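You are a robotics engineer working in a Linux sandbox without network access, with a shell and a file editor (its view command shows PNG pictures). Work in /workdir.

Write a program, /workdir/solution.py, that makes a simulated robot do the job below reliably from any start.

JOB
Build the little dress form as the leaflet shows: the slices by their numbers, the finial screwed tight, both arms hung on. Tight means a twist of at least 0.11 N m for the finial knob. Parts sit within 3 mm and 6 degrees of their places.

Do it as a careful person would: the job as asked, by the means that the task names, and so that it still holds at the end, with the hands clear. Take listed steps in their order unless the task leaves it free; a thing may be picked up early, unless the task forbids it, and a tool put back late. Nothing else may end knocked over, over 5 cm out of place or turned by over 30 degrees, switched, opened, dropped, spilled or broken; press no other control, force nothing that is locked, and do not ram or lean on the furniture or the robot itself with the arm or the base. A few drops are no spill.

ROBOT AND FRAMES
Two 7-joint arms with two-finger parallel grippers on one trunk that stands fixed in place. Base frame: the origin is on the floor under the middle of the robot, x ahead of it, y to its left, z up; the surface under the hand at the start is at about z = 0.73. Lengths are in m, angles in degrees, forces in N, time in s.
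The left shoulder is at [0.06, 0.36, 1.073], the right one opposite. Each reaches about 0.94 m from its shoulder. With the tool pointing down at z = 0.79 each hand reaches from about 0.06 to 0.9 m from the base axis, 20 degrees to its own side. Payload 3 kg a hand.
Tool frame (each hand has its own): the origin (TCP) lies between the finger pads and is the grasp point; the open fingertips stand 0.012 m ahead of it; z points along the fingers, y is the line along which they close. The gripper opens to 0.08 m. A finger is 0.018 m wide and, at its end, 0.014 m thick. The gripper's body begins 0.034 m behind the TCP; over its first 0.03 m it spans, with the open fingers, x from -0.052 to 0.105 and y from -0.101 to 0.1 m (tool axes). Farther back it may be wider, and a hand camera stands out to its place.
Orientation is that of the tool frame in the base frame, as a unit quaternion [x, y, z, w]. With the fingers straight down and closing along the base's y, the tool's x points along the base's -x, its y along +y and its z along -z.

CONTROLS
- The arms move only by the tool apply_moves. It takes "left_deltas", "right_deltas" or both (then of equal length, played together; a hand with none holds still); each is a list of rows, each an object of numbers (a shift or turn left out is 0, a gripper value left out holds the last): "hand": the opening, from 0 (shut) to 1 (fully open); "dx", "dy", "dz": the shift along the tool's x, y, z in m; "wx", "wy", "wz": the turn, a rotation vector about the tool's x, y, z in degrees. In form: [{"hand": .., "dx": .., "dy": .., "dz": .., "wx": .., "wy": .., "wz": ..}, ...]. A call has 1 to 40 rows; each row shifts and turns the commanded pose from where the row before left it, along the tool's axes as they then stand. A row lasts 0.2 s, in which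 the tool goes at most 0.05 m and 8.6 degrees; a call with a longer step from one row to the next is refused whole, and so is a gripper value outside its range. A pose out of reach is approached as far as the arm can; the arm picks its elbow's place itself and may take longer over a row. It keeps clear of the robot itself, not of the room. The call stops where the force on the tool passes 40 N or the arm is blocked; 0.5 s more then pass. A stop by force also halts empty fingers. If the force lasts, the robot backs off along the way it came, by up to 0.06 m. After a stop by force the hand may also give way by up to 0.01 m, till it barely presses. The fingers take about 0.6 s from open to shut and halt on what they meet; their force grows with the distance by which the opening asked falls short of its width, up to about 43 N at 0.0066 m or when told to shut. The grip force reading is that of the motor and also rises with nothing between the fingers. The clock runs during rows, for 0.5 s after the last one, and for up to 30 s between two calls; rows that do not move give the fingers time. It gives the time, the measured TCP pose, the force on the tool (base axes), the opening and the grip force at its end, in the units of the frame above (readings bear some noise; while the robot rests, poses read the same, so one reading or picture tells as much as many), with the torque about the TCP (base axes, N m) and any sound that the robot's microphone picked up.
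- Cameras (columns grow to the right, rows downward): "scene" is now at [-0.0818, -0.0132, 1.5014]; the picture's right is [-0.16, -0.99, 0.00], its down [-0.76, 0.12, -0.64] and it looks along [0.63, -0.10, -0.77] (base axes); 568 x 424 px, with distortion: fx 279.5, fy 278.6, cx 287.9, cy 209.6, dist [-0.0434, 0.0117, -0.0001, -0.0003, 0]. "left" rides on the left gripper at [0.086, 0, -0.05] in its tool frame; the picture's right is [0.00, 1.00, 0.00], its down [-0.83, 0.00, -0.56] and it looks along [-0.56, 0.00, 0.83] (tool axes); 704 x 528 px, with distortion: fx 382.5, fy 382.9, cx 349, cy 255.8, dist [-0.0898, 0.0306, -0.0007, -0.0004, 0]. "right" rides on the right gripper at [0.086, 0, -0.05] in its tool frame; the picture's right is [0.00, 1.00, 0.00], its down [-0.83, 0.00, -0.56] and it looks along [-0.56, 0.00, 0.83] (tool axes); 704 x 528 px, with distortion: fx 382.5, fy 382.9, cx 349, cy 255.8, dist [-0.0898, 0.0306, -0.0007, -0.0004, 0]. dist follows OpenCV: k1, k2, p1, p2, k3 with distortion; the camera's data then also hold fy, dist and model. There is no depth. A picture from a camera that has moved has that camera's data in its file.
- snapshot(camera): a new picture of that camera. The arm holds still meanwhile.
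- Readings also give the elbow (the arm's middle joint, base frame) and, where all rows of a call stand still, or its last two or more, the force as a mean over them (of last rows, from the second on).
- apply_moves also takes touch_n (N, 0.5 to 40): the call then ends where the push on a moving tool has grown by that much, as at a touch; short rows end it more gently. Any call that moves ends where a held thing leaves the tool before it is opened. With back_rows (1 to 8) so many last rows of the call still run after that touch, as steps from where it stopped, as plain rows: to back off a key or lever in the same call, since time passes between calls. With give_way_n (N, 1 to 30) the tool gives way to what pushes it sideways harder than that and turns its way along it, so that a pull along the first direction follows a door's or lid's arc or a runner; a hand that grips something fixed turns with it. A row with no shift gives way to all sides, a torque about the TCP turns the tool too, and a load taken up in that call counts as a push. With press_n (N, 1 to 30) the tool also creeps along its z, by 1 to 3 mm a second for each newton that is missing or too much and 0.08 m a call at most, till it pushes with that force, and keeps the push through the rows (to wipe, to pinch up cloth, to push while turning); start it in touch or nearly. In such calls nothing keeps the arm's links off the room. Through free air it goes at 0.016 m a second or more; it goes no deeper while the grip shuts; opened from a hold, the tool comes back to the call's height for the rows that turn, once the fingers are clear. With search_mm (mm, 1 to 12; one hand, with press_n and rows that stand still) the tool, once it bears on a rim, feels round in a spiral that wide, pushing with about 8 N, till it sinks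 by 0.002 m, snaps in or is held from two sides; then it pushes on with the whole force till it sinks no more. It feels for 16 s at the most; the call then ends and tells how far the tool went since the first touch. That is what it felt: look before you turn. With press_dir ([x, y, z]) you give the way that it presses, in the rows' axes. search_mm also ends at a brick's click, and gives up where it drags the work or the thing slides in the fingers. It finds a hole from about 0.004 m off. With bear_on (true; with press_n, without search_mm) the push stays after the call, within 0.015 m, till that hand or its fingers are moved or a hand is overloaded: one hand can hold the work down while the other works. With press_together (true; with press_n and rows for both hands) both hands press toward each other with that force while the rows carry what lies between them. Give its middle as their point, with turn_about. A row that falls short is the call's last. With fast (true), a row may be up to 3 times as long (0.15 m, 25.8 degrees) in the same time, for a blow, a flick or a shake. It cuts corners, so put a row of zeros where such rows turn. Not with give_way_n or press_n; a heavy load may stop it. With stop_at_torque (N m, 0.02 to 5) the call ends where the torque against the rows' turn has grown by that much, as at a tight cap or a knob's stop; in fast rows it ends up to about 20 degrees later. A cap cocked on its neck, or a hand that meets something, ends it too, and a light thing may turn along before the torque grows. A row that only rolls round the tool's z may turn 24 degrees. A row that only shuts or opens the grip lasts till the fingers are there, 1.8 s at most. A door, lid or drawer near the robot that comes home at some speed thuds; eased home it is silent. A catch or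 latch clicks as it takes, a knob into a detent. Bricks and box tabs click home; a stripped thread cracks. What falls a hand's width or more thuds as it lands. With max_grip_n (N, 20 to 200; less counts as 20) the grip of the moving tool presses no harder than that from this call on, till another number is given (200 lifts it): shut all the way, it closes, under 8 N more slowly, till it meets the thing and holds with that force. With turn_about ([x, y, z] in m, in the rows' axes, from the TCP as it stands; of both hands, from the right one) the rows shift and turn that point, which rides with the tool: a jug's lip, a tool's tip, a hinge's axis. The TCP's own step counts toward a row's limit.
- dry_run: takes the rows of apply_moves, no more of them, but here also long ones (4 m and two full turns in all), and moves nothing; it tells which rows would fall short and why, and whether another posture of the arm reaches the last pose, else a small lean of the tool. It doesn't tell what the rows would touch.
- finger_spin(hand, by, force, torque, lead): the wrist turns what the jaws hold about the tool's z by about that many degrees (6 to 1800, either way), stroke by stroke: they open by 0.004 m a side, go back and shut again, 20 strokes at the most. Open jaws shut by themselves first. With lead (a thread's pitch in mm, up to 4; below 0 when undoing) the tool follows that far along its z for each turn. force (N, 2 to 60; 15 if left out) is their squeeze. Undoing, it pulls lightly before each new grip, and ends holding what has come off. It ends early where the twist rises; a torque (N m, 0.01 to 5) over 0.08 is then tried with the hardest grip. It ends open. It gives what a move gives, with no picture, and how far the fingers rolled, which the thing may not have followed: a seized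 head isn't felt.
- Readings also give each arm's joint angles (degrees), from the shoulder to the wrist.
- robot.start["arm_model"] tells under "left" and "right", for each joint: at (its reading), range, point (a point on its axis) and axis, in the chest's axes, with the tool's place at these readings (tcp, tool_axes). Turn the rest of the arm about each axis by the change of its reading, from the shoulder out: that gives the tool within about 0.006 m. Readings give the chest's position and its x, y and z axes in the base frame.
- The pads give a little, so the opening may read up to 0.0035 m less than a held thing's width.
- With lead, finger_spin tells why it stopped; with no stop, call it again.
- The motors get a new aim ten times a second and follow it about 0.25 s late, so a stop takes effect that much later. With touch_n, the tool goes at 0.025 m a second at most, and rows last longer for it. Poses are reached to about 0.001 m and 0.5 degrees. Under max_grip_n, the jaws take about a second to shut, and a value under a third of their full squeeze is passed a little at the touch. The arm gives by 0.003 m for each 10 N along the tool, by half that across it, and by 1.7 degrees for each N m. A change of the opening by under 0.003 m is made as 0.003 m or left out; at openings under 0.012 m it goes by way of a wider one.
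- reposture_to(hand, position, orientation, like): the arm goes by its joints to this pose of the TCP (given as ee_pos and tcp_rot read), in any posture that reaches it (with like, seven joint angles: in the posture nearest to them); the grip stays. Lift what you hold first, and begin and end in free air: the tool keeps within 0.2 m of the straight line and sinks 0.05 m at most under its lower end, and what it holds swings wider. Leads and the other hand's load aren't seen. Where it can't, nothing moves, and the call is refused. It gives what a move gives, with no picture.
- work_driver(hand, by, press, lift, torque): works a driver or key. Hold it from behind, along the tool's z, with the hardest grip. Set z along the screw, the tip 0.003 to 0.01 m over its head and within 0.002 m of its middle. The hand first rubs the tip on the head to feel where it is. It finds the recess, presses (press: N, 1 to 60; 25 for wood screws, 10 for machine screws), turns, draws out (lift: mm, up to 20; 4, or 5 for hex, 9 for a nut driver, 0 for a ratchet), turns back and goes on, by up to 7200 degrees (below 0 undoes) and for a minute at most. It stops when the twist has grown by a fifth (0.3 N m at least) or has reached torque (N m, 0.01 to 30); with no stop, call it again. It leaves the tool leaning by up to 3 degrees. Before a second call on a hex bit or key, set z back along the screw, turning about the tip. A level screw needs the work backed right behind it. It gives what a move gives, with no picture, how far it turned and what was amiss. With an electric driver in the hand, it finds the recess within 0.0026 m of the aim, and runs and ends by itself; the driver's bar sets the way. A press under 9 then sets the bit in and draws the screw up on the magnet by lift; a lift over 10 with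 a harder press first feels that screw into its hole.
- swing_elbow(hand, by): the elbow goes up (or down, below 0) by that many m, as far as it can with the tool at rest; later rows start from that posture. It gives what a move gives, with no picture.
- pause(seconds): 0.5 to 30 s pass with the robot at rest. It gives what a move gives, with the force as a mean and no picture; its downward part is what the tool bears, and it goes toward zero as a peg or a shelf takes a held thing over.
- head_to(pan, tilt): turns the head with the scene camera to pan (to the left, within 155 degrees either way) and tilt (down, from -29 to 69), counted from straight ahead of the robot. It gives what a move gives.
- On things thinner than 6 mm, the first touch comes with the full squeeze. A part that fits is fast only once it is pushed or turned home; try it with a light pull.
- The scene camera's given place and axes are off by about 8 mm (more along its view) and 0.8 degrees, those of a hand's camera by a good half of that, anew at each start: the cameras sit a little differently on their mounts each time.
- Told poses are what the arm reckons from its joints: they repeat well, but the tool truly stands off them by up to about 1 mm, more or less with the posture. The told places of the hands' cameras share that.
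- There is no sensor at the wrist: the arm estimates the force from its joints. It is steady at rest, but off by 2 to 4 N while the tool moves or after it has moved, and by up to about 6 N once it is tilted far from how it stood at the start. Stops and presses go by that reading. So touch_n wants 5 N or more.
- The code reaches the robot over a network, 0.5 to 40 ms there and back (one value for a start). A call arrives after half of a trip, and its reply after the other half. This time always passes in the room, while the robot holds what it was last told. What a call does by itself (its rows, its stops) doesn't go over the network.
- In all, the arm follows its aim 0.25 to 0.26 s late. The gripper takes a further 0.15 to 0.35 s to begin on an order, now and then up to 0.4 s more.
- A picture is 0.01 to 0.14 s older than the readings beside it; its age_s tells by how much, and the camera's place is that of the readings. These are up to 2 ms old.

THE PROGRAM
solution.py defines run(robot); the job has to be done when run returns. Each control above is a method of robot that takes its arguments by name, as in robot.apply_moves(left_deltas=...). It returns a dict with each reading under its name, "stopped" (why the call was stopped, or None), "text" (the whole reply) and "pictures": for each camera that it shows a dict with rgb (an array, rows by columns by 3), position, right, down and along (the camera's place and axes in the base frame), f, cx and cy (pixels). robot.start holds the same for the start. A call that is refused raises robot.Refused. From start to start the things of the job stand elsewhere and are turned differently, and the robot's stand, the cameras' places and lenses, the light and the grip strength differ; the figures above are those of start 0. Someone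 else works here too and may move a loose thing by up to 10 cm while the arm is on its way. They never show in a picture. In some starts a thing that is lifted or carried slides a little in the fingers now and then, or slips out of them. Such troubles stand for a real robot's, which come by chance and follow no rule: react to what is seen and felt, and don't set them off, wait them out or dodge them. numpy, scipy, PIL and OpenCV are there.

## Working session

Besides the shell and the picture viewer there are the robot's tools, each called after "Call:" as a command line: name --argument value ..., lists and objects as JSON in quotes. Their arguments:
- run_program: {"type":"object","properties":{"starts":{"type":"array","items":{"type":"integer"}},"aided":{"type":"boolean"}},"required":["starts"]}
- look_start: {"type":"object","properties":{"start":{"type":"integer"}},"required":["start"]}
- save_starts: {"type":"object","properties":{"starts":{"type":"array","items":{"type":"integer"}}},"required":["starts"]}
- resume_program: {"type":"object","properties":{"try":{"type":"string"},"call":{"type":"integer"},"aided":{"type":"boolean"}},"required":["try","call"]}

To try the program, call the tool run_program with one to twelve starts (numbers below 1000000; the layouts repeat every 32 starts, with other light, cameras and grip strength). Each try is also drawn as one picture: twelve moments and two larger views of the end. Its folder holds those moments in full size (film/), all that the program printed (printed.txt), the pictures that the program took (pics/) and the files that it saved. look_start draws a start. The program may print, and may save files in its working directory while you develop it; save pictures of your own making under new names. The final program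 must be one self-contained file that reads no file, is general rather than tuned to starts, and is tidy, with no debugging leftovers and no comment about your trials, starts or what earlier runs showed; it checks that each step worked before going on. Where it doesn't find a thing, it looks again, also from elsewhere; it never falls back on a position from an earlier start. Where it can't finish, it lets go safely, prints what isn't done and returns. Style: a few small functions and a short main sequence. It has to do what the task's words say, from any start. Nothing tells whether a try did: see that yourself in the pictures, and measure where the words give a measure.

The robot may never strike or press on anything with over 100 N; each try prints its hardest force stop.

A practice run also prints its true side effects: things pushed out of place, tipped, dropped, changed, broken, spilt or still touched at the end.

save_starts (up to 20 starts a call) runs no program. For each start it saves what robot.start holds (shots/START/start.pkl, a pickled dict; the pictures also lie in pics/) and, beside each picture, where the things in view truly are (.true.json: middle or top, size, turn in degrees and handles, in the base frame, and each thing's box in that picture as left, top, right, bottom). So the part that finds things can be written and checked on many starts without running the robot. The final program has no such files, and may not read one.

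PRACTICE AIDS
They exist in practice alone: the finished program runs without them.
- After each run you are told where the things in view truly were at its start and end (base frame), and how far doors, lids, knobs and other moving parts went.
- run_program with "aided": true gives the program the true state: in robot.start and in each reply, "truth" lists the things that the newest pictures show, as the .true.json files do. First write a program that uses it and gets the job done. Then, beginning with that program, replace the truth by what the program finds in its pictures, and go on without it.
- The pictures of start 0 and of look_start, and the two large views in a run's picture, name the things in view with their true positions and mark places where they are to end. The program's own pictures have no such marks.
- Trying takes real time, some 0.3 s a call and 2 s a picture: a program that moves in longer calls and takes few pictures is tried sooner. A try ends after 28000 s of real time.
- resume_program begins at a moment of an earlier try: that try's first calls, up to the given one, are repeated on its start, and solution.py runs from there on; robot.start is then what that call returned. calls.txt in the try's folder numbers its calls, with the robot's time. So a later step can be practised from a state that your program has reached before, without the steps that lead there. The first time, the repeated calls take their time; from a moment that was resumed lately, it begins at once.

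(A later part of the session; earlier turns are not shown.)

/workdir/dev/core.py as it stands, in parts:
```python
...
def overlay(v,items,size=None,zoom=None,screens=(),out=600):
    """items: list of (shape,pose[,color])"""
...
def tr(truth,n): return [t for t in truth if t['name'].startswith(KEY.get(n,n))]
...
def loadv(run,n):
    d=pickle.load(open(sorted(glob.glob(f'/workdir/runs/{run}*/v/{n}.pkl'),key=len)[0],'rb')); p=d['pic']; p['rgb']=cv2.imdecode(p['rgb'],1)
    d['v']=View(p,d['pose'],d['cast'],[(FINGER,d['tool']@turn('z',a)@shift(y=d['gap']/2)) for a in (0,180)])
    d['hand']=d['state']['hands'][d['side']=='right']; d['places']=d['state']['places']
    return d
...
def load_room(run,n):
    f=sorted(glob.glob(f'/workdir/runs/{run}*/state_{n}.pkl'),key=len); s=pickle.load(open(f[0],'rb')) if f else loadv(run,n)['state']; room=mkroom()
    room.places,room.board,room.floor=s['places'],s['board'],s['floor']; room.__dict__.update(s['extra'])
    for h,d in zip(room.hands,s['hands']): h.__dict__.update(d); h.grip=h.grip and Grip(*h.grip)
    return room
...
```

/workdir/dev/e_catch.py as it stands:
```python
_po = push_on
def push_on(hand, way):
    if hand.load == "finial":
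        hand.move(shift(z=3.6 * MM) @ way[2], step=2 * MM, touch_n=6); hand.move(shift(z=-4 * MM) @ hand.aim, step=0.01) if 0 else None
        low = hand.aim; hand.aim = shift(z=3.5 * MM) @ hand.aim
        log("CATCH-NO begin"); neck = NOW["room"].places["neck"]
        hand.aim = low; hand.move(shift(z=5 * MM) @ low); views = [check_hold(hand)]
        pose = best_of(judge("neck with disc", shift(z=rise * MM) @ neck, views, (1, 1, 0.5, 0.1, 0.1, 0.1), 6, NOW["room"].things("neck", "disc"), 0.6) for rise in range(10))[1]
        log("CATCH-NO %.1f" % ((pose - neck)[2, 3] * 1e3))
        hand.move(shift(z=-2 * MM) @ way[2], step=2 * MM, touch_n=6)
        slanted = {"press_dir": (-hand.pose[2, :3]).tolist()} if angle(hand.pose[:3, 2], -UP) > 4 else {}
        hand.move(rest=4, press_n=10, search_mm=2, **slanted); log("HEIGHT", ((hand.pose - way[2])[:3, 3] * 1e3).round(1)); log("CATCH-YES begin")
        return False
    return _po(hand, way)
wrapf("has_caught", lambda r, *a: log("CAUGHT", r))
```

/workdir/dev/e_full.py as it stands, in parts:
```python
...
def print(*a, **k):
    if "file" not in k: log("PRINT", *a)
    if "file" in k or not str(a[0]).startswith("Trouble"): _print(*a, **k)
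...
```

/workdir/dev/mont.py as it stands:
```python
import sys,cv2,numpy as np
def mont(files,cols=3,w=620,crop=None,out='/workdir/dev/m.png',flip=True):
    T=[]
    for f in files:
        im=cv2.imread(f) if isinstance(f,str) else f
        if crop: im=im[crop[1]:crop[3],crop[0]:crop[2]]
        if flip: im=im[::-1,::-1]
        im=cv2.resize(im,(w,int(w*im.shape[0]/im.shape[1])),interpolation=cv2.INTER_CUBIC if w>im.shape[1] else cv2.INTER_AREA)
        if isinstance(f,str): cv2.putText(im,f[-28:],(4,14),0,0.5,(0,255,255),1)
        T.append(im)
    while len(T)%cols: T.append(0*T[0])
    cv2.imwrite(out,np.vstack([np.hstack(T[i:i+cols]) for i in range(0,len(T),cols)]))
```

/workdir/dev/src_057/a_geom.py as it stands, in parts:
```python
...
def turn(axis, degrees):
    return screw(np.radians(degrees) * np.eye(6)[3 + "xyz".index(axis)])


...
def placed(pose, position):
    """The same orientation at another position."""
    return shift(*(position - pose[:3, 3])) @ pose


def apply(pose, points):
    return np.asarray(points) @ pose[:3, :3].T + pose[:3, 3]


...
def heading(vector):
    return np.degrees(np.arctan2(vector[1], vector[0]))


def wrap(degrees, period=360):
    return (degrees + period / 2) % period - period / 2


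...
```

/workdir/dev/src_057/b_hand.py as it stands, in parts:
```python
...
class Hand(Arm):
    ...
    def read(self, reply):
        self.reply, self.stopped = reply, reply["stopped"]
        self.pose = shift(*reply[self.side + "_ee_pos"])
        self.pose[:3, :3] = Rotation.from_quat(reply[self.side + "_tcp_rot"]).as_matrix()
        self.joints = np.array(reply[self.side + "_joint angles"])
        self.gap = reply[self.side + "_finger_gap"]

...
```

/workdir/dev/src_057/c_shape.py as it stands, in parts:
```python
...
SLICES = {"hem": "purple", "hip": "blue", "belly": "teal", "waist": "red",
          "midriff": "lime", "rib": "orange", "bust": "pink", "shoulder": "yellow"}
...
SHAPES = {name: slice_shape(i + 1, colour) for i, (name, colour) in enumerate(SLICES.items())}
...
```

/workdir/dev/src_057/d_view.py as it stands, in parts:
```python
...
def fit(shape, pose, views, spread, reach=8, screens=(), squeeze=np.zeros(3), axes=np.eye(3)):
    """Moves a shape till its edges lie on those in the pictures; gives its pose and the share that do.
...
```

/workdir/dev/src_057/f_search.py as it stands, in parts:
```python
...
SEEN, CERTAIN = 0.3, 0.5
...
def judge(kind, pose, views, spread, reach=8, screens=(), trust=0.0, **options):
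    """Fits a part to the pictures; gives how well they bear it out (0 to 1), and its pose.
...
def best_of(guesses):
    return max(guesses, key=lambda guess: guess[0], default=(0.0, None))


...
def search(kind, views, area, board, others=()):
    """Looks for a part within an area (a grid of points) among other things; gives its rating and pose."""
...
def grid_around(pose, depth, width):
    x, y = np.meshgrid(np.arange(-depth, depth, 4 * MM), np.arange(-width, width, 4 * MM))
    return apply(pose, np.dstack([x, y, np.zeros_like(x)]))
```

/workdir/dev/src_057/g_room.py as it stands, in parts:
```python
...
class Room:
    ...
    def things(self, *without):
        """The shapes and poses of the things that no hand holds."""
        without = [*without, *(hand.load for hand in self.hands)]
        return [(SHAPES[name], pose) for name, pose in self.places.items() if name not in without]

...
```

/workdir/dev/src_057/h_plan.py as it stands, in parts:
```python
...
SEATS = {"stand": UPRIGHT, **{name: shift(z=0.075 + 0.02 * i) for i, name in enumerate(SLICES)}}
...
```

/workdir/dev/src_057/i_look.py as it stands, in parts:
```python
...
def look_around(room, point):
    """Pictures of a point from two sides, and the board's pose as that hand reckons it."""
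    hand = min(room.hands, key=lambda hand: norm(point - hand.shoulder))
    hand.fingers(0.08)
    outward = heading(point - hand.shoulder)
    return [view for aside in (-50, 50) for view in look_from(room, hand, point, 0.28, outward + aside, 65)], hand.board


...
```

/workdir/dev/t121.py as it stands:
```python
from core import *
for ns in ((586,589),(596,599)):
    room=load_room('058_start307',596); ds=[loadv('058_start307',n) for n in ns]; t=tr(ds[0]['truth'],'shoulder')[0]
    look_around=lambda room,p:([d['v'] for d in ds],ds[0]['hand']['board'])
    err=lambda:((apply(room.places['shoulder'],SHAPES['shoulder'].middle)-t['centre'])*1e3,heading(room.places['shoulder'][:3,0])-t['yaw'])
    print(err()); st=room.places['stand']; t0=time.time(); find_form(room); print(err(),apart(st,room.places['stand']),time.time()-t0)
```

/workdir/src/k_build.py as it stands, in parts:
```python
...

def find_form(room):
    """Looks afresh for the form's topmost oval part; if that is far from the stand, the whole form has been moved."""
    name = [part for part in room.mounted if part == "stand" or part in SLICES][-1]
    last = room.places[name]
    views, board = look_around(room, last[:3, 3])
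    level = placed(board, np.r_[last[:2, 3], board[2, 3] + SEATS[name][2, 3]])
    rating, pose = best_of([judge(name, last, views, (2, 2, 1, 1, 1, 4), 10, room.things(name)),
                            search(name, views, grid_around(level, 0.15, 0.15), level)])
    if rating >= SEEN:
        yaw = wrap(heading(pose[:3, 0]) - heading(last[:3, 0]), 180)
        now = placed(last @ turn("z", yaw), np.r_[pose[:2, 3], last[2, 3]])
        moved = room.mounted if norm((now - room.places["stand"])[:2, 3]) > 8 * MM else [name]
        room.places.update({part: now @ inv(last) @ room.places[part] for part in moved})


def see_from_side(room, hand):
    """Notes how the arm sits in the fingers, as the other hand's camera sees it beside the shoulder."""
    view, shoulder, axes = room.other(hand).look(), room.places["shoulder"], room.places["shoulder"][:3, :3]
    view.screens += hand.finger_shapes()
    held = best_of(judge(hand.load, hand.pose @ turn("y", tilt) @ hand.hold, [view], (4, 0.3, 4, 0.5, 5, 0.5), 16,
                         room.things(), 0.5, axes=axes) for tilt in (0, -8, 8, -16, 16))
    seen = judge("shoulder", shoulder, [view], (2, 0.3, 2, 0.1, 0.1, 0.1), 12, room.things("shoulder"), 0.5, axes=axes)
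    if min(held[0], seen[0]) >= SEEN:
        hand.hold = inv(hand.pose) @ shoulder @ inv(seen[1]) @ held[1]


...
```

```bash
cd /workdir/dev; sed -i 's/^from core import \*/from core import *\nimport core/; s/    look_around=lambda/    core.look_around=lambda/' t121.py; python3 t121.py
```

```text
(array([-2.85,  8.47, -0.57]), np.float64(-3.163207447234427))
(array([-2.85,  8.47, -0.57]), np.float64(-3.163207447234427)) 1.4774267196467405e-18 11.616329908370972
(array([-2.85,  8.47, -0.57]), np.float64(-3.163207447234427))
(array([-2.85,  8.47, -0.57]), np.float64(-3.163207447234427)) 1.4774267196467405e-18 9.561193943023682
```

```bash
cd /workdir/dev; cat > t122.py <<'E'
from core import *
import core
ims=[]
for ns in ((586,589),(596,599)):
    room=load_room('058_start307',596); ds=[loadv('058_start307',n) for n in ns]; t=tr(ds[0]['truth'],'shoulder')[0]
    V=[d['v'] for d in ds]; name='shoulder'; last=room.places[name]; board=ds[0]['hand']['board']
    err=lambda P:P is not None and ((apply(P,SHAPES['shoulder'].middle)-t['centre'])*1e3,round(heading(P[:3,0])-t['yaw'],1))
    level = placed(board, np.r_[last[:2, 3], board[2, 3] + SEATS[name][2, 3]])
    r,p=search(name,V,grid_around(level,.15,.15),level); print('search',r,err(p))
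    for P in (last,room.places['stand']@SEATS[name]):
      for oth in ((),room.things(name)):
        r,p=judge(name,P,V,(2,2,1,1,1,4),10,oth); print('judge',r,err(p),fit(SHAPES[name],P,V,(2,2,1,1,1,4),10,oth)[1])
    ims+=[overlay(v,[(SHAPES[name],p)],size=300) for v in V]
mont(ims,4,450)
E
python3 t122.py
```

```text
search 0.11893911009412862 (array([  8.79, -15.19,  -4.67]), np.float64(26.6))
judge 0.07322201824814421 (array([-3.  ,  7.43, -0.95]), np.float64(-7.0)) 0.3700368
judge 0.13954582645564842 (array([-3.12,  6.8 , -1.89]), np.float64(-5.8)) 0.45358855
judge 0.22491511221958735 (array([-0.3 ,  0.75,  1.45]), np.float64(-0.2)) 0.6429604
judge 0.47814451770347627 (array([-0.3 ,  0.74,  1.5 ]), np.float64(-0.2)) 0.73998755
search 0.16849050593878093 (array([-0.4 ,  1.43,  0.74]), np.float64(1.2))
judge 0.07866937001685406 (array([-2.37,  9.95,  0.51]), np.float64(-2.9)) 0.42014846
judge 0.2990537182238016 (array([-2.23,  9.51,  0.41]), np.float64(-2.9)) 0.5180058
judge 0.16079525988760954 (array([-0.52,  1.56,  1.26]), np.float64(0.7)) 0.5809605
judge 0.4672702538476072 (array([-0.53,  1.58,  1.38]), np.float64(0.6)) 0.69229716
```

View /workdir/dev/m.png

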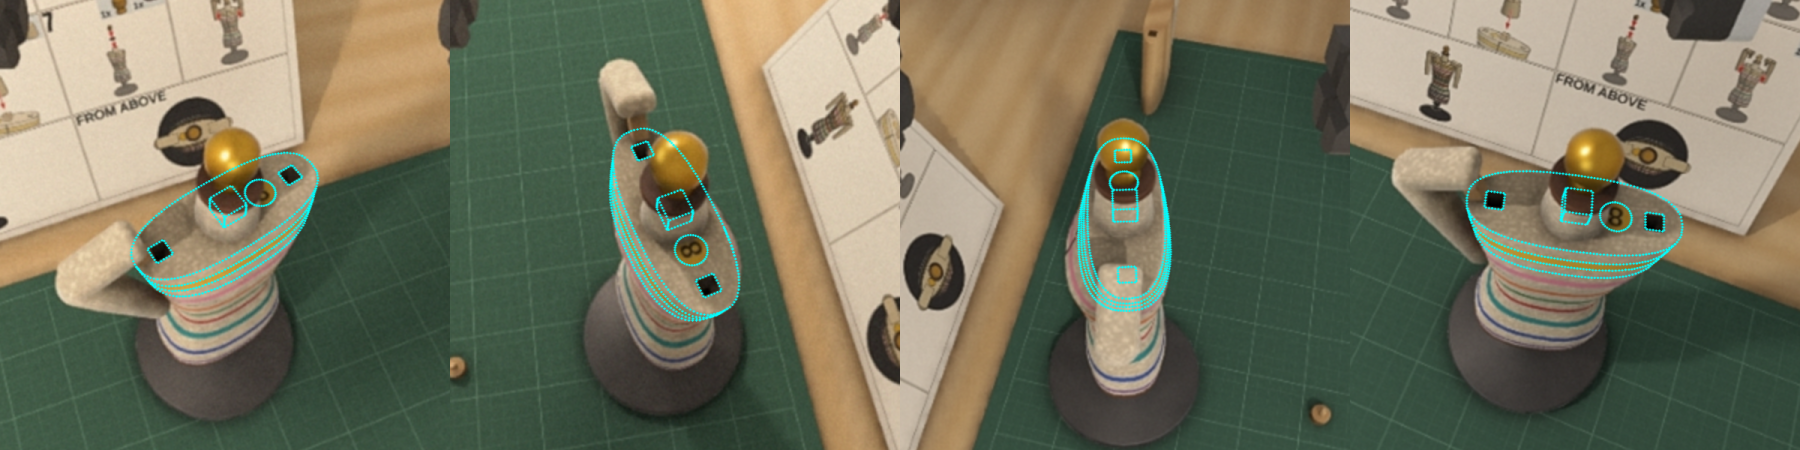

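```bash
cd /workdir/dev; python3 - <<'E'
p='/workdir/src/k_build.py'; s=open(p).read()
a=s.index('def find_form'); b=s.index('def see_from_side')
s=s[:a]+'''def find_form(room):
    """Looks afresh for the form's topmost oval part; if it is not over the stand, the whole form has been moved."""
    name = [part for part in room.mounted if part == "stand" or part in SLICES][-1]
    last, moved = room.places[name], [name]
    views, board = look_around(room, last[:3, 3])
    rating, pose = best_of(judge(name, guess, views, (2, 2, 1, 1, 1, 4), 10, room.things(name), 0.5)
                           for guess in (last, room.places["stand"] @ SEATS[name]))
    if rating < SEEN:
        level, moved = placed(board, np.r_[last[:2, 3], board[2, 3] + SEATS[name][2, 3]]), room.mounted
        rating, pose = search(name, views, grid_around(level, 0.15, 0.15), level)
    if rating >= SEEN:
        yaw = wrap(heading(pose[:3, 0]) - heading(last[:3, 0]), 180)
        now = placed(last @ turn("z", yaw), np.r_[pose[:2, 3], last[2, 3]])
        room.places.update({part: now @ inv(last) @ room.places[part] for part in moved})


'''+s[b:]
open(p,'w').write(s)
E
python3 t121.py; ./mk.sh z_dev.py e_full.py e_catch.py; awk 'length>120{print FILENAME": "FNR}' ../src/*.py
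```

```text
(array([-2.85,  8.47, -0.57]), np.float64(-3.163207447234427))
(array([-0.79,  0.7 , -0.57]), np.float64(-0.22565371390982136)) 1.4774267196467405e-18 0.32383227348327637
(array([-2.85,  8.47, -0.57]), np.float64(-3.163207447234427))
(array([-0.68,  1.71, -0.57]), np.float64(0.5919823377353026)) 1.4774267196467405e-18 0.2901642322540283
```

Call:
run_program --starts '[214,220,303,306,307,300,308,309,310,311,312,313]' --aided true

```text
start 214: the program ran to its end; ended at 1048 s after 606 calls; force stops 0; side effects: none; picture: runs/059_start214/film.png
truly, at the start (base frame, m): dress form stand middle [0.651, -0.115, 0.78], turned -89.0 degrees; hem slice middle [0.726, -0.313, 0.753], turned -81.0 degrees; hip slice middle [0.497, 0.184, 0.753], turned 4.0 degrees; belly slice middle [0.653, -0.464, 0.753], turned 11.0 degrees; waist slice middle [0.766, 0.004, 0.753], turned 9.0 degrees; midriff slice middle [0.596, -0.326, 0.753], turned -164.0 degrees; rib slice middle [0.784, 0.212, 0.753], turned -157.0 degrees; bust slice middle [0.632, 0.088, 0.753], turned -65.0 degrees; shoulder slice middle [0.552, -0.514, 0.754], turned 111.0 degrees; form neck middle [0.758, -0.228, 0.759], turned -15.0 degrees; neck disc middle [0.516, -0.117, 0.749], turned -89.0 degrees; form arm middle [0.738, -0.518, 0.797], turned -89.0 degrees; form arm middle [0.736, -0.418, 0.797], turned 91.0 degrees; finial knob middle [0.486, -0.245, 0.75], turned 169.0 degrees; green work board middle [0.631, -0.115, 0.782], turned -89.0 degrees
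truly, at the end (base frame, m): dress form stand middle [0.651, -0.115, 0.78], turned -89.0 degrees; hem slice middle [0.652, -0.115, 0.828], turned -89.0 degrees; hip slice middle [0.652, -0.115, 0.848], turned -90.0 degrees; belly slice middle [0.651, -0.115, 0.868], turned -88.0 degrees; waist slice middle [0.649, -0.115, 0.888], turned -89.0 degrees; midriff slice middle [0.647, -0.115, 0.907], turned -87.0 degrees; rib slice middle [0.646, -0.116, 0.927], turned -86.0 degrees; bust slice middle [0.646, -0.116, 0.947], turned -88.0 degrees; shoulder slice middle [0.65, -0.115, 0.968], turned -90.0 degrees; form neck middle [0.65, -0.115, 0.993], turned -2.0 degrees; neck disc middle [0.65, -0.116, 1.002], turned -94.0 degrees; form arm middle [0.65, -0.066, 0.936], turned 90.0 degrees; form arm middle [0.651, -0.165, 0.936], turned -90.0 degrees; finial knob middle [0.65, -0.115, 1.019], turned -157.0 degrees
The dress form is built.

start 220: the program ran to its end; ended at 1540 s after 810 calls; force stops 0; side effects: none; picture: runs/059_start220/film.png
truly, at the start (base frame, m): dress form stand middle [0.825, 0.044, 0.78], turned 88.0 degrees; hem slice middle [0.766, -0.118, 0.753], turned -2.0 degrees; hip slice middle [0.611, 0.423, 0.753], turned 138.0 degrees; belly slice middle [0.744, -0.301, 0.753], turned 163.0 degrees; waist slice middle [0.808, 0.192, 0.753], turned 132.0 degrees; midriff slice middle [0.642, -0.186, 0.753], turned 3.0 degrees; rib slice middle [0.761, 0.376, 0.753], turned 80.0 degrees; bust slice middle [0.695, 0.216, 0.753], turned -51.0 degrees; shoulder slice middle [0.571, -0.327, 0.754], turned 63.0 degrees; form neck middle [0.555, 0.319, 0.759], turned -79.0 degrees; neck disc middle [0.599, 0.03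, 0.749], turned -90.0 degrees; form arm middle [0.818, -0.373, 0.797], turned -90.0 degrees; form arm middle [0.817, -0.273, 0.797], turned 90.0 degrees; finial knob middle [0.65, -0.096, 0.75], turned -61.0 degrees; green work board middle [0.714, 0.031, 0.782], turned -90.0 degrees
truly, at the end (base frame, m): dress form stand middle [0.702, -0.003, 0.78], turned 113.0 degrees; hem slice middle [0.7, -0.003, 0.828], turned 113.0 degrees; hip slice middle [0.7, -0.003, 0.848], turned 112.0 degrees; belly slice middle [0.701, -0.003, 0.868], turned 112.0 degrees; waist slice middle [0.703, -0.003, 0.888], turned 112.0 degrees; midriff slice middle [0.705, -0.002, 0.908], turned 112.0 degrees; rib slice middle [0.706, -0.001, 0.927], turned 113.0 degrees; bust slice middle [0.706, -0.002, 0.947], turned 112.0 degrees; shoulder slice middle [0.703, -0.003, 0.968], turned 113.0 degrees; form neck middle [0.702, -0.004, 0.993], turned -65.0 degrees; neck disc middle [0.702, -0.004, 1.002], turned -118.0 degrees; form arm middle [0.721, -0.049, 0.936], turned -67.0 degrees; form arm middle [0.684, 0.042, 0.936], turned 113.0 degrees; finial knob middle [0.702, -0.004, 1.019], turned 176.0 degrees
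The dress form is built.

start 303: the program ran to its end; ended at 1062 s after 638 calls; force stops 0; side effects: none; picture: runs/059_start303/film.png
truly, at the start (base frame, m): dress form stand middle [0.541, -0.047, 0.78], turned 0.0 degrees; hem slice middle [0.64, -0.312, 0.753], turned -15.0 degrees; hip slice middle [0.414, 0.164, 0.753], turned 177.0 degrees; belly slice middle [0.552, -0.477, 0.753], turned -122.0 degrees; waist slice middle [0.661, 0.07, 0.753], turned -53.0 degrees; midriff slice middle [0.455, -0.344, 0.753], turned -130.0 degrees; rib slice middle [0.689, 0.277, 0.752], turned -173.0 degrees; bust slice middle [0.532, 0.091, 0.753], turned -18.0 degrees; shoulder slice middle [0.401, -0.477, 0.754], turned -19.0 degrees; form neck middle [0.656, 0.205, 0.759], turned 16.0 degrees; neck disc middle [0.406, -0.105, 0.749], turned -90.0 degrees; form arm middle [0.623, -0.509, 0.797], turned -90.0 degrees; form arm middle [0.622, -0.409, 0.797], turned 90.0 degrees; finial knob middle [0.368, -0.031, 0.75], turned 25.0 degrees; dress form leaflet middle [0.839, -0.06, 0.863], turned -86.0 degrees; green work board middle [0.521, -0.104, 0.782], turned -90.0 degrees
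truly, at the end (base frame, m): dress form stand middle [0.541, -0.047, 0.78], turned 0.0 degrees; hem slice middle [0.541, -0.046, 0.828], turned 0.0 degrees; hip slice middle [0.541, -0.046, 0.848], turned -1.0 degrees; belly slice middle [0.541, -0.046, 0.868], turned -2.0 degrees; waist slice middle [0.542, -0.048, 0.888], turned -1.0 degrees; midriff slice middle [0.542, -0.05, 0.908], turned 0.0 degrees; rib slice middle [0.541, -0.051, 0.927], turned 1.0 degrees; bust slice middle [0.542, -0.051, 0.947], turned 1.0 degrees; shoulder slice middle [0.542, -0.048, 0.968], turned 0.0 degrees; form neck middle [0.542, -0.047, 0.993], turned -4.0 degrees; neck disc middle [0.542, -0.048, 1.002], turned -95.0 degrees; form arm middle [0.493, -0.048, 0.936], turned -180.0 degrees; form arm middle [0.591, -0.048, 0.936], turned 0.0 degrees; finial knob middle [0.542, -0.047, 1.019], turned 111.0 degrees
The dress form is built.

start 306: the program ran to its end; ended at 1412 s after 895 calls; force stops 0; side effects: none; picture: runs/059_start306/film.png
truly, at the start (base frame, m): dress form stand middle [0.64, 0.0, 0.78], turned -90.0 degrees; hem slice middle [0.707, -0.168, 0.753], turned -148.0 degrees; hip slice middle [0.494, 0.314, 0.753], turned -57.0 degrees; belly slice middle [0.624, -0.361, 0.753], turned -169.0 degrees; waist slice middle [0.736, 0.26, 0.753], turned -117.0 degrees; midriff slice middle [0.568, -0.223, 0.753], turned 54.0 degrees; rib slice middle [0.64, 0.415, 0.753], turned -38.0 degrees; bust slice middle [0.621, 0.135, 0.753], turned 7.0 degrees; shoulder slice middle [0.501, -0.331, 0.754], turned 0.0 degrees; form neck middle [0.75, -0.037, 0.759], turned 133.0 degrees; neck disc middle [0.505, 0.0, 0.749], turned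 -90.0 degrees; form arm middle [0.72, -0.405, 0.797], turned -90.0 degrees; form arm middle [0.72, -0.305, 0.797], turned 90.0 degrees; finial knob middle [0.492, 0.204, 0.75], turned -160.0 degrees; green work board middle [0.62, 0.0, 0.782], turned -90.0 degrees; dress form leaflet middle [0.902, 0.043, 0.863], turned -89.0 degrees
truly, at the end (base frame, m): dress form stand middle [0.64, 0.0, 0.78], turned -90.0 degrees; hem slice middle [0.641, 0.0, 0.828], turned -91.0 degrees; hip slice middle [0.641, 0.0, 0.848], turned -92.0 degrees; belly slice middle [0.64, 0.0, 0.868], turned -92.0 degrees; waist slice middle [0.638, 0.0, 0.888], turned -91.0 degrees; midriff slice middle [0.636, 0.0, 0.908], turned -90.0 degrees; rib slice middle [0.635, 0.0, 0.927], turned -89.0 degrees; bust slice middle [0.635, 0.001, 0.947], turned -90.0 degrees; shoulder slice middle [0.639, 0.001, 0.968], turned -90.0 degrees; form neck middle [0.639, 0.001, 0.993], turned 177.0 degrees; neck disc middle [0.639, 0.001, 1.002], turned -158.0 degrees; form arm middle [0.64, 0.05, 0.936], turned 89.0 degrees; form arm middle [0.639, -0.049, 0.936], turned -90.0 degrees; finial knob middle [0.639, 0.001, 1.019], turned 147.0 degrees
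The dress form is built.

start 307: the program ran to its end; ended at 1208 s after 684 calls; force stops 0; side effects: none; picture: runs/059_start307/film.png
truly, at the start (base frame, m): dress form stand middle [0.681, -0.009, 0.78], turned 103.0 degrees; hem slice middle [0.717, -0.21, 0.753], turned -82.0 degrees; hip slice middle [0.465, 0.372, 0.753], turned 50.0 degrees; belly slice middle [0.642, -0.405, 0.753], turned 118.0 degrees; waist slice middle [0.773, 0.207, 0.753], turned 100.0 degrees; midriff slice middle [0.461, -0.251, 0.753], turned -125.0 degrees; rib slice middle [0.686, 0.419, 0.753], turned -149.0 degrees; bust slice middle [0.586, 0.261, 0.753], turned -179.0 degrees; shoulder slice middle [0.515, -0.37, 0.754], turned -95.0 degrees; form neck middle [0.491, 0.112, 0.759], turned 140.0 degrees; neck disc middle [0.51, -0.01, 0.749], turned -90.0 degrees; form arm middle [0.725, -0.415, 0.797], turned -90.0 degrees; form arm middle [0.725, -0.315, 0.797], turned 90.0 degrees; finial knob middle [0.746, -0.124, 0.75], turned 123.0 degrees; green work board middle [0.625, -0.01, 0.782], turned -90.0 degrees
truly, at the end (base frame, m): dress form stand middle [0.681, -0.009, 0.78], turned 103.0 degrees; hem slice middle [0.679, -0.009, 0.828], turned 102.0 degrees; hip slice middle [0.679, -0.009, 0.848], turned 101.0 degrees; belly slice middle [0.68, -0.009, 0.868], turned 100.0 degrees; waist slice middle [0.682, -0.008, 0.888], turned 100.0 degrees; midriff slice middle [0.684, -0.008, 0.908], turned 101.0 degrees; rib slice middle [0.685, -0.008, 0.927], turned 102.0 degrees; bust slice middle [0.685, -0.008, 0.947], turned 102.0 degrees; shoulder slice middle [0.681, -0.009, 0.968], turned 102.0 degrees; form neck middle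 [0.68, -0.009, 0.993], turned 104.0 degrees; neck disc middle [0.68, -0.009, 1.002], turned -108.0 degrees; form arm middle [0.691, -0.058, 0.936], turned -78.0 degrees; form arm middle [0.67, 0.039, 0.936], turned 102.0 degrees; finial knob middle [0.68, -0.009, 1.019], turned -180.0 degrees
The dress form is built.

start 300: the program ran to its end; ended at 1240 s after 721 calls; force stops 0; side effects: none; picture: runs/059_start300/film.png
truly, at the start (base frame, m): dress form stand middle [0.74, -0.031, 0.78], turned -14.0 degrees; hem slice middle [0.814, -0.17, 0.753], turned -147.0 degrees; hip slice middle [0.568, 0.275, 0.753], turned -11.0 degrees; belly slice middle [0.733, -0.371, 0.753], turned -74.0 degrees; waist slice middle [0.804, 0.235, 0.753], turned -110.0 degrees; midriff slice middle [0.661, -0.227, 0.753], turned -163.0 degrees; rib slice middle [0.794, 0.408, 0.753], turned -51.0 degrees; bust slice middle [0.718, 0.234, 0.753], turned -101.0 degrees; shoulder slice middle [0.638, -0.339, 0.754], turned -90.0 degrees; form neck middle [0.852, 0.144, 0.759], turned 68.0 degrees; neck disc middle [0.612, 0.001, 0.749], turned -89.0 degrees; form arm middle [0.835, -0.4, 0.797], turned -89.0 degrees; form arm middle [0.832, -0.3, 0.797], turned 91.0 degrees; finial knob middle [0.565, -0.022, 0.75], turned -43.0 degrees; green work board middle [0.727, 0.003, 0.782], turned -89.0 degrees
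truly, at the end (base frame, m): dress form stand middle [0.624, 0.12, 0.78], turned -40.0 degrees; hem slice middle [0.624, 0.121, 0.828], turned -39.0 degrees; hip slice middle [0.624, 0.121, 0.848], turned -41.0 degrees; belly slice middle [0.624, 0.12, 0.868], turned -40.0 degrees; waist slice middle [0.622, 0.119, 0.888], turned -40.0 degrees; midriff slice middle [0.62, 0.117, 0.907], turned -39.0 degrees; rib slice middle [0.62, 0.117, 0.927], turned -38.0 degrees; bust slice middle [0.619, 0.117, 0.947], turned -40.0 degrees; shoulder slice middle [0.622, 0.12, 0.968], turned -41.0 degrees; form neck middle [0.622, 0.12, 0.993], turned 137.0 degrees; neck disc middle [0.622, 0.12, 1.002], turned -59.0 degrees; form arm middle [0.584, 0.152, 0.936], turned 139.0 degrees; form arm middle [0.659, 0.088, 0.936], turned -41.0 degrees; finial knob middle [0.622, 0.12, 1.019], turned -139.0 degrees
The dress form is built.

start 308: the program ran to its end; ended at 1188 s after 689 calls; force stops 0; side effects: none; picture: runs/059_start308/film.png
truly, at the start (base frame, m): dress form stand middle [0.595, -0.01, 0.78], turned -90.0 degrees; hem slice middle [0.692, -0.192, 0.753], turned 124.0 degrees; hip slice middle [0.495, 0.287, 0.753], turned -15.0 degrees; belly slice middle [0.577, -0.387, 0.753], turned -167.0 degrees; waist slice middle [0.709, 0.093, 0.753], turned 94.0 degrees; midriff slice middle [0.531, -0.229, 0.753], turned 135.0 degrees; rib slice middle [0.749, 0.271, 0.751], turned -18.0 degrees; bust slice middle [0.62, 0.21, 0.753], turned -11.0 degrees; shoulder slice middle [0.434, -0.326, 0.754], turned 96.0 degrees; form neck middle [0.517, -0.142, 0.759], turned -32.0 degrees; neck disc middle [0.46, -0.01, 0.749],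 turned -90.0 degrees; form arm middle [0.675, -0.415, 0.797], turned -90.0 degrees; form arm middle [0.675, -0.315, 0.797], turned 90.0 degrees; finial knob middle [0.722, -0.038, 0.75], turned -158.0 degrees; green work board middle [0.575, -0.01, 0.782], turned -90.0 degrees; dress form leaflet middle [0.911, -0.041, 0.863], turned -91.0 degrees
truly, at the end (base frame, m): dress form stand middle [0.595, -0.01, 0.78], turned -90.0 degrees; hem slice middle [0.596, -0.01, 0.828], turned -90.0 degrees; hip slice middle [0.596, -0.009, 0.848], turned -91.0 degrees; belly slice middle [0.595, -0.009, 0.868], turned -91.0 degrees; waist slice middle [0.593, -0.009, 0.888], turned -92.0 degrees; midriff slice middle [0.591, -0.009, 0.908], turned -91.0 degrees; rib slice middle [0.59, -0.009, 0.927], turned -91.0 degrees; bust slice middle [0.59, -0.01, 0.947], turned -90.0 degrees; shoulder slice middle [0.594, -0.009, 0.968], turned -90.0 degrees; form neck middle [0.594, -0.009, 0.993], turned -3.0 degrees; neck disc middle [0.595, -0.01, 1.002], turned -67.0 degrees; form arm middle [0.594, 0.04, 0.936], turned 90.0 degrees; form arm middle [0.594, -0.059, 0.936], turned -90.0 degrees; finial knob middle [0.594, -0.009, 1.019], turned 141.0 degrees
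The dress form is built.

start 309: the program ran to its end; ended at 1222 s after 693 calls; force stops 0; side effects: none; picture: runs/059_start309/film.png
truly, at the start (base frame, m): dress form stand middle [0.692, 0.073, 0.78], turned -93.0 degrees; hem slice middle [0.739, -0.045, 0.753], turned -177.0 degrees; hip slice middle [0.455, 0.404, 0.753], turned -26.0 degrees; belly slice middle [0.652, -0.307, 0.753], turned -162.0 degrees; waist slice middle [0.723, 0.229, 0.753], turned -106.0 degrees; midriff slice middle [0.522, -0.174, 0.753], turned 159.0 degrees; rib slice middle [0.736, 0.465, 0.753], turned -73.0 degrees; bust slice middle [0.588, 0.339, 0.753], turned -117.0 degrees; shoulder slice middle [0.519, -0.318, 0.754], turned -32.0 degrees; form neck middle [0.505, 0.037, 0.759], turned -90.0 degrees; neck disc middle [0.503, 0.082, 0.749], turned -89.0 degrees; form arm middle [0.725, -0.32, 0.797], turned -89.0 degrees; form arm middle [0.723, -0.22, 0.797], turned 91.0 degrees; finial knob middle [0.593, -0.1, 0.75], turned 113.0 degrees; green work board middle [0.618, 0.083, 0.782], turned -89.0 degrees
truly, at the end (base frame, m): dress form stand middle [0.638, 0.074, 0.78], turned -68.0 degrees; hem slice middle [0.64, 0.075, 0.828], turned -68.0 degrees; hip slice middle [0.64, 0.075, 0.848], turned -70.0 degrees; belly slice middle [0.639, 0.075, 0.868], turned -70.0 degrees; waist slice middle [0.637, 0.074, 0.888], turned -69.0 degrees; midriff slice middle [0.635, 0.073, 0.908], turned -68.0 degrees; rib slice middle [0.635, 0.073, 0.927], turned -67.0 degrees; bust slice middle [0.634, 0.073, 0.947], turned -68.0 degrees; shoulder slice middle [0.638, 0.074, 0.968], turned -69.0 degrees; form neck middle [0.638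, 0.075, 0.993], turned -72.0 degrees; neck disc middle [0.638, 0.075, 1.002], turned -103.0 degrees; form arm middle [0.62, 0.121, 0.936], turned 111.0 degrees; form arm middle [0.656, 0.029, 0.936], turned -69.0 degrees; finial knob middle [0.638, 0.075, 1.019], turned -169.0 degrees
The dress form is built.

start 310: the program ran to its end; ended at 1477 s after 841 calls; force stops 0; side effects: none; picture: runs/059_start310/film.png
truly, at the start (base frame, m): dress form stand middle [0.651, -0.115, 0.78], turned -89.0 degrees; hem slice middle [0.726, -0.313, 0.753], turned -81.0 degrees; hip slice middle [0.497, 0.184, 0.753], turned 4.0 degrees; belly slice middle [0.653, -0.464, 0.753], turned 11.0 degrees; waist slice middle [0.766, 0.004, 0.753], turned 9.0 degrees; midriff slice middle [0.596, -0.326, 0.753], turned -164.0 degrees; rib slice middle [0.784, 0.212, 0.753], turned -157.0 degrees; bust slice middle [0.632, 0.088, 0.753], turned -65.0 degrees; shoulder slice middle [0.552, -0.514, 0.754], turned 111.0 degrees; form neck middle [0.758, -0.228, 0.759], turned -15.0 degrees; neck disc middle [0.516, -0.117, 0.749], turned -89.0 degrees; form arm middle [0.738, -0.518, 0.797], turned -89.0 degrees; form arm middle [0.736, -0.418, 0.797], turned 91.0 degrees; finial knob middle [0.486, -0.245, 0.75], turned 169.0 degrees; green work board middle [0.631, -0.115, 0.782], turned -89.0 degrees
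truly, at the end (base frame, m): dress form stand middle [0.651, -0.115, 0.78], turned -89.0 degrees; hem slice middle [0.653, -0.114, 0.828], turned -88.0 degrees; hip slice middle [0.653, -0.114, 0.848], turned -90.0 degrees; belly slice middle [0.652, -0.115, 0.868], turned -90.0 degrees; waist slice middle [0.65, -0.115, 0.888], turned -89.0 degrees; midriff slice middle [0.648, -0.116, 0.908], turned -89.0 degrees; rib slice middle [0.647, -0.116, 0.927], turned -89.0 degrees; bust slice middle [0.647, -0.115, 0.947], turned -89.0 degrees; shoulder slice middle [0.651, -0.115, 0.968], turned -89.0 degrees; form neck middle [0.652, -0.115, 0.993], turned -1.0 degrees; neck disc middle [0.652, -0.115, 1.002], turned -90.0 degrees; form arm middle [0.651, -0.066, 0.936], turned 91.0 degrees; form arm middle [0.652, -0.165, 0.936], turned -89.0 degrees; finial knob middle [0.652, -0.115, 1.019], turned -171.0 degrees
The dress form is built.

start 311: the program ran to its end; ended at 1203 s after 717 calls; force stops 0; side effects: none; picture: runs/059_start311/film.png
truly, at the start (base frame, m): dress form stand middle [0.665, 0.165, 0.78], turned 161.0 degrees; hem slice middle [0.709, -0.081, 0.753], turned -135.0 degrees; hip slice middle [0.541, 0.391, 0.753], turned -90.0 degrees; belly slice middle [0.65, -0.277, 0.753], turned 1.0 degrees; waist slice middle [0.757, 0.308, 0.753], turned 64.0 degrees; midriff slice middle [0.485, -0.138, 0.753], turned 73.0 degrees; rib slice middle [0.792, 0.476, 0.753], turned 126.0 degrees; bust slice middle [0.627, 0.332, 0.753], turned -103.0 degrees; shoulder slice middle [0.476, -0.294, 0.754], turned -29.0 degrees; form neck middle [0.482, 0.165, 0.759], turned -133.0 degrees; neck disc middle [0.513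, 0.102, 0.749], turned -91.0 degrees; form arm middle [0.722, -0.306, 0.797], turned -91.0 degrees; form arm middle [0.723, -0.206, 0.797], turned 89.0 degrees; finial knob middle [0.495, 0.02, 0.75], turned -1.0 degrees; green work board middle [0.628, 0.101, 0.782], turned -91.0 degrees
truly, at the end (base frame, m): dress form stand middle [0.637, 0.071, 0.78], turned 136.0 degrees; hem slice middle [0.636, 0.07, 0.828], turned 136.0 degrees; hip slice middle [0.636, 0.069, 0.848], turned 135.0 degrees; belly slice middle [0.636, 0.07, 0.868], turned 135.0 degrees; waist slice middle [0.638, 0.071, 0.888], turned 136.0 degrees; midriff slice middle [0.64, 0.073, 0.908], turned 136.0 degrees; rib slice middle [0.64, 0.074, 0.927], turned 136.0 degrees; bust slice middle [0.641, 0.074, 0.947], turned 136.0 degrees; shoulder slice middle [0.638, 0.071, 0.968], turned 135.0 degrees; form neck middle [0.637, 0.071, 0.993], turned -134.0 degrees; neck disc middle [0.637, 0.071, 1.002], turned 64.0 degrees; form arm middle [0.673, 0.037, 0.936], turned -45.0 degrees; form arm middle [0.602, 0.106, 0.936], turned 136.0 degrees; finial knob middle [0.637, 0.071, 1.019], turned -169.0 degrees
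The dress form is built.

start 312: the program ran to its end; ended at 1180 s after 707 calls; force stops 0; side effects: none; picture: runs/059_start312/film.png
truly, at the start (base frame, m): dress form stand middle [0.621, -0.206, 0.78], turned 161.0 degrees; hem slice middle [0.755, -0.269, 0.753], turned 94.0 degrees; hip slice middle [0.573, 0.252, 0.753], turned 31.0 degrees; belly slice middle [0.651, -0.456, 0.753], turned 134.0 degrees; waist slice middle [0.758, 0.106, 0.753], turned -11.0 degrees; midriff slice middle [0.543, -0.355, 0.753], turned 131.0 degrees; rib slice middle [0.75, 0.324, 0.753], turned 22.0 degrees; bust slice middle [0.595, 0.124, 0.753], turned 80.0 degrees; shoulder slice middle [0.477, -0.485, 0.754], turned 68.0 degrees; form neck middle [0.76, 0.031, 0.759], turned 88.0 degrees; neck disc middle [0.51, -0.11, 0.749], turned -90.0 degrees; form arm middle [0.726, -0.515, 0.797], turned -90.0 degrees; form arm middle [0.725, -0.415, 0.797], turned 90.0 degrees; finial knob middle [0.74, -0.064, 0.75], turned -3.0 degrees; green work board middle [0.625, -0.11, 0.782], turned -90.0 degrees
truly, at the end (base frame, m): dress form stand middle [0.614, -0.04, 0.78], turned 161.0 degrees; hem slice middle [0.614, -0.041, 0.828], turned 161.0 degrees; hip slice middle [0.614, -0.041, 0.848], turned 159.0 degrees; belly slice middle [0.614, -0.041, 0.868], turned 159.0 degrees; waist slice middle [0.615, -0.039, 0.888], turned 160.0 degrees; midriff slice middle [0.615, -0.037, 0.908], turned 161.0 degrees; rib slice middle [0.615, -0.036, 0.927], turned 162.0 degrees; bust slice middle [0.615, -0.036, 0.947], turned 161.0 degrees; shoulder slice middle [0.614, -0.039, 0.968], turned 160.0 degrees; form neck middle [0.614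, -0.04, 0.993], turned -20.0 degrees; neck disc middle [0.614, -0.041, 1.002], turned -124.0 degrees; form arm middle [0.661, -0.056, 0.936], turned -20.0 degrees; form arm middle [0.568, -0.023, 0.936], turned 160.0 degrees; finial knob middle [0.614, -0.04, 1.019], turned 3.0 degrees
The dress form is built.

start 313: the program ran to its end; ended at 1162 s after 666 calls; force stops 0; side effects: none; picture: runs/059_start313/film.png
truly, at the start (base frame, m): dress form stand middle [0.576, -0.047, 0.78], turned 173.0 degrees; hem slice middle [0.754, -0.074, 0.753], turned 169.0 degrees; hip slice middle [0.477, 0.401, 0.753], turned -79.0 degrees; belly slice middle [0.652, -0.322, 0.753], turned 20.0 degrees; waist slice middle [0.793, 0.366, 0.751], turned -124.0 degrees; midriff slice middle [0.534, -0.174, 0.753], turned -97.0 degrees; rib slice middle [0.701, 0.463, 0.753], turned 176.0 degrees; bust slice middle [0.607, 0.248, 0.753], turned -141.0 degrees; shoulder slice middle [0.499, -0.26, 0.754], turned 9.0 degrees; form neck middle [0.551, 0.414, 0.759], turned 39.0 degrees; neck disc middle [0.512, 0.055, 0.749], turned -89.0 degrees; form arm middle [0.737, -0.345, 0.797], turned -89.0 degrees; form arm middle [0.734, -0.245, 0.797], turned 91.0 degrees; finial knob middle [0.82, 0.166, 0.741], turned -25.0 degrees; green work board middle [0.627, 0.057, 0.782], turned -89.0 degrees
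truly, at the end (base frame, m): dress form stand middle [0.618, -0.002, 0.78], turned 148.0 degrees; hem slice middle [0.617, -0.003, 0.828], turned 148.0 degrees; hip slice middle [0.617, -0.003, 0.848], turned 146.0 degrees; belly slice middle [0.617, -0.003, 0.868], turned 146.0 degrees; waist slice middle [0.619, -0.002, 0.888], turned 147.0 degrees; midriff slice middle [0.62, 0.0, 0.907], turned 147.0 degrees; rib slice middle [0.62, 0.001, 0.927], turned 148.0 degrees; bust slice middle [0.62, 0.001, 0.947], turned 148.0 degrees; shoulder slice middle [0.618, -0.002, 0.968], turned 147.0 degrees; form neck middle [0.618, -0.002, 0.993], turned -36.0 degrees; neck disc middle [0.618, -0.002, 1.002], turned -96.0 degrees; form arm middle [0.659, -0.029, 0.936], turned -33.0 degrees; form arm middle [0.577, 0.025, 0.936], turned 147.0 degrees; finial knob middle [0.618, -0.002, 1.019], turned -5.0 degrees
The dress form is built.
```

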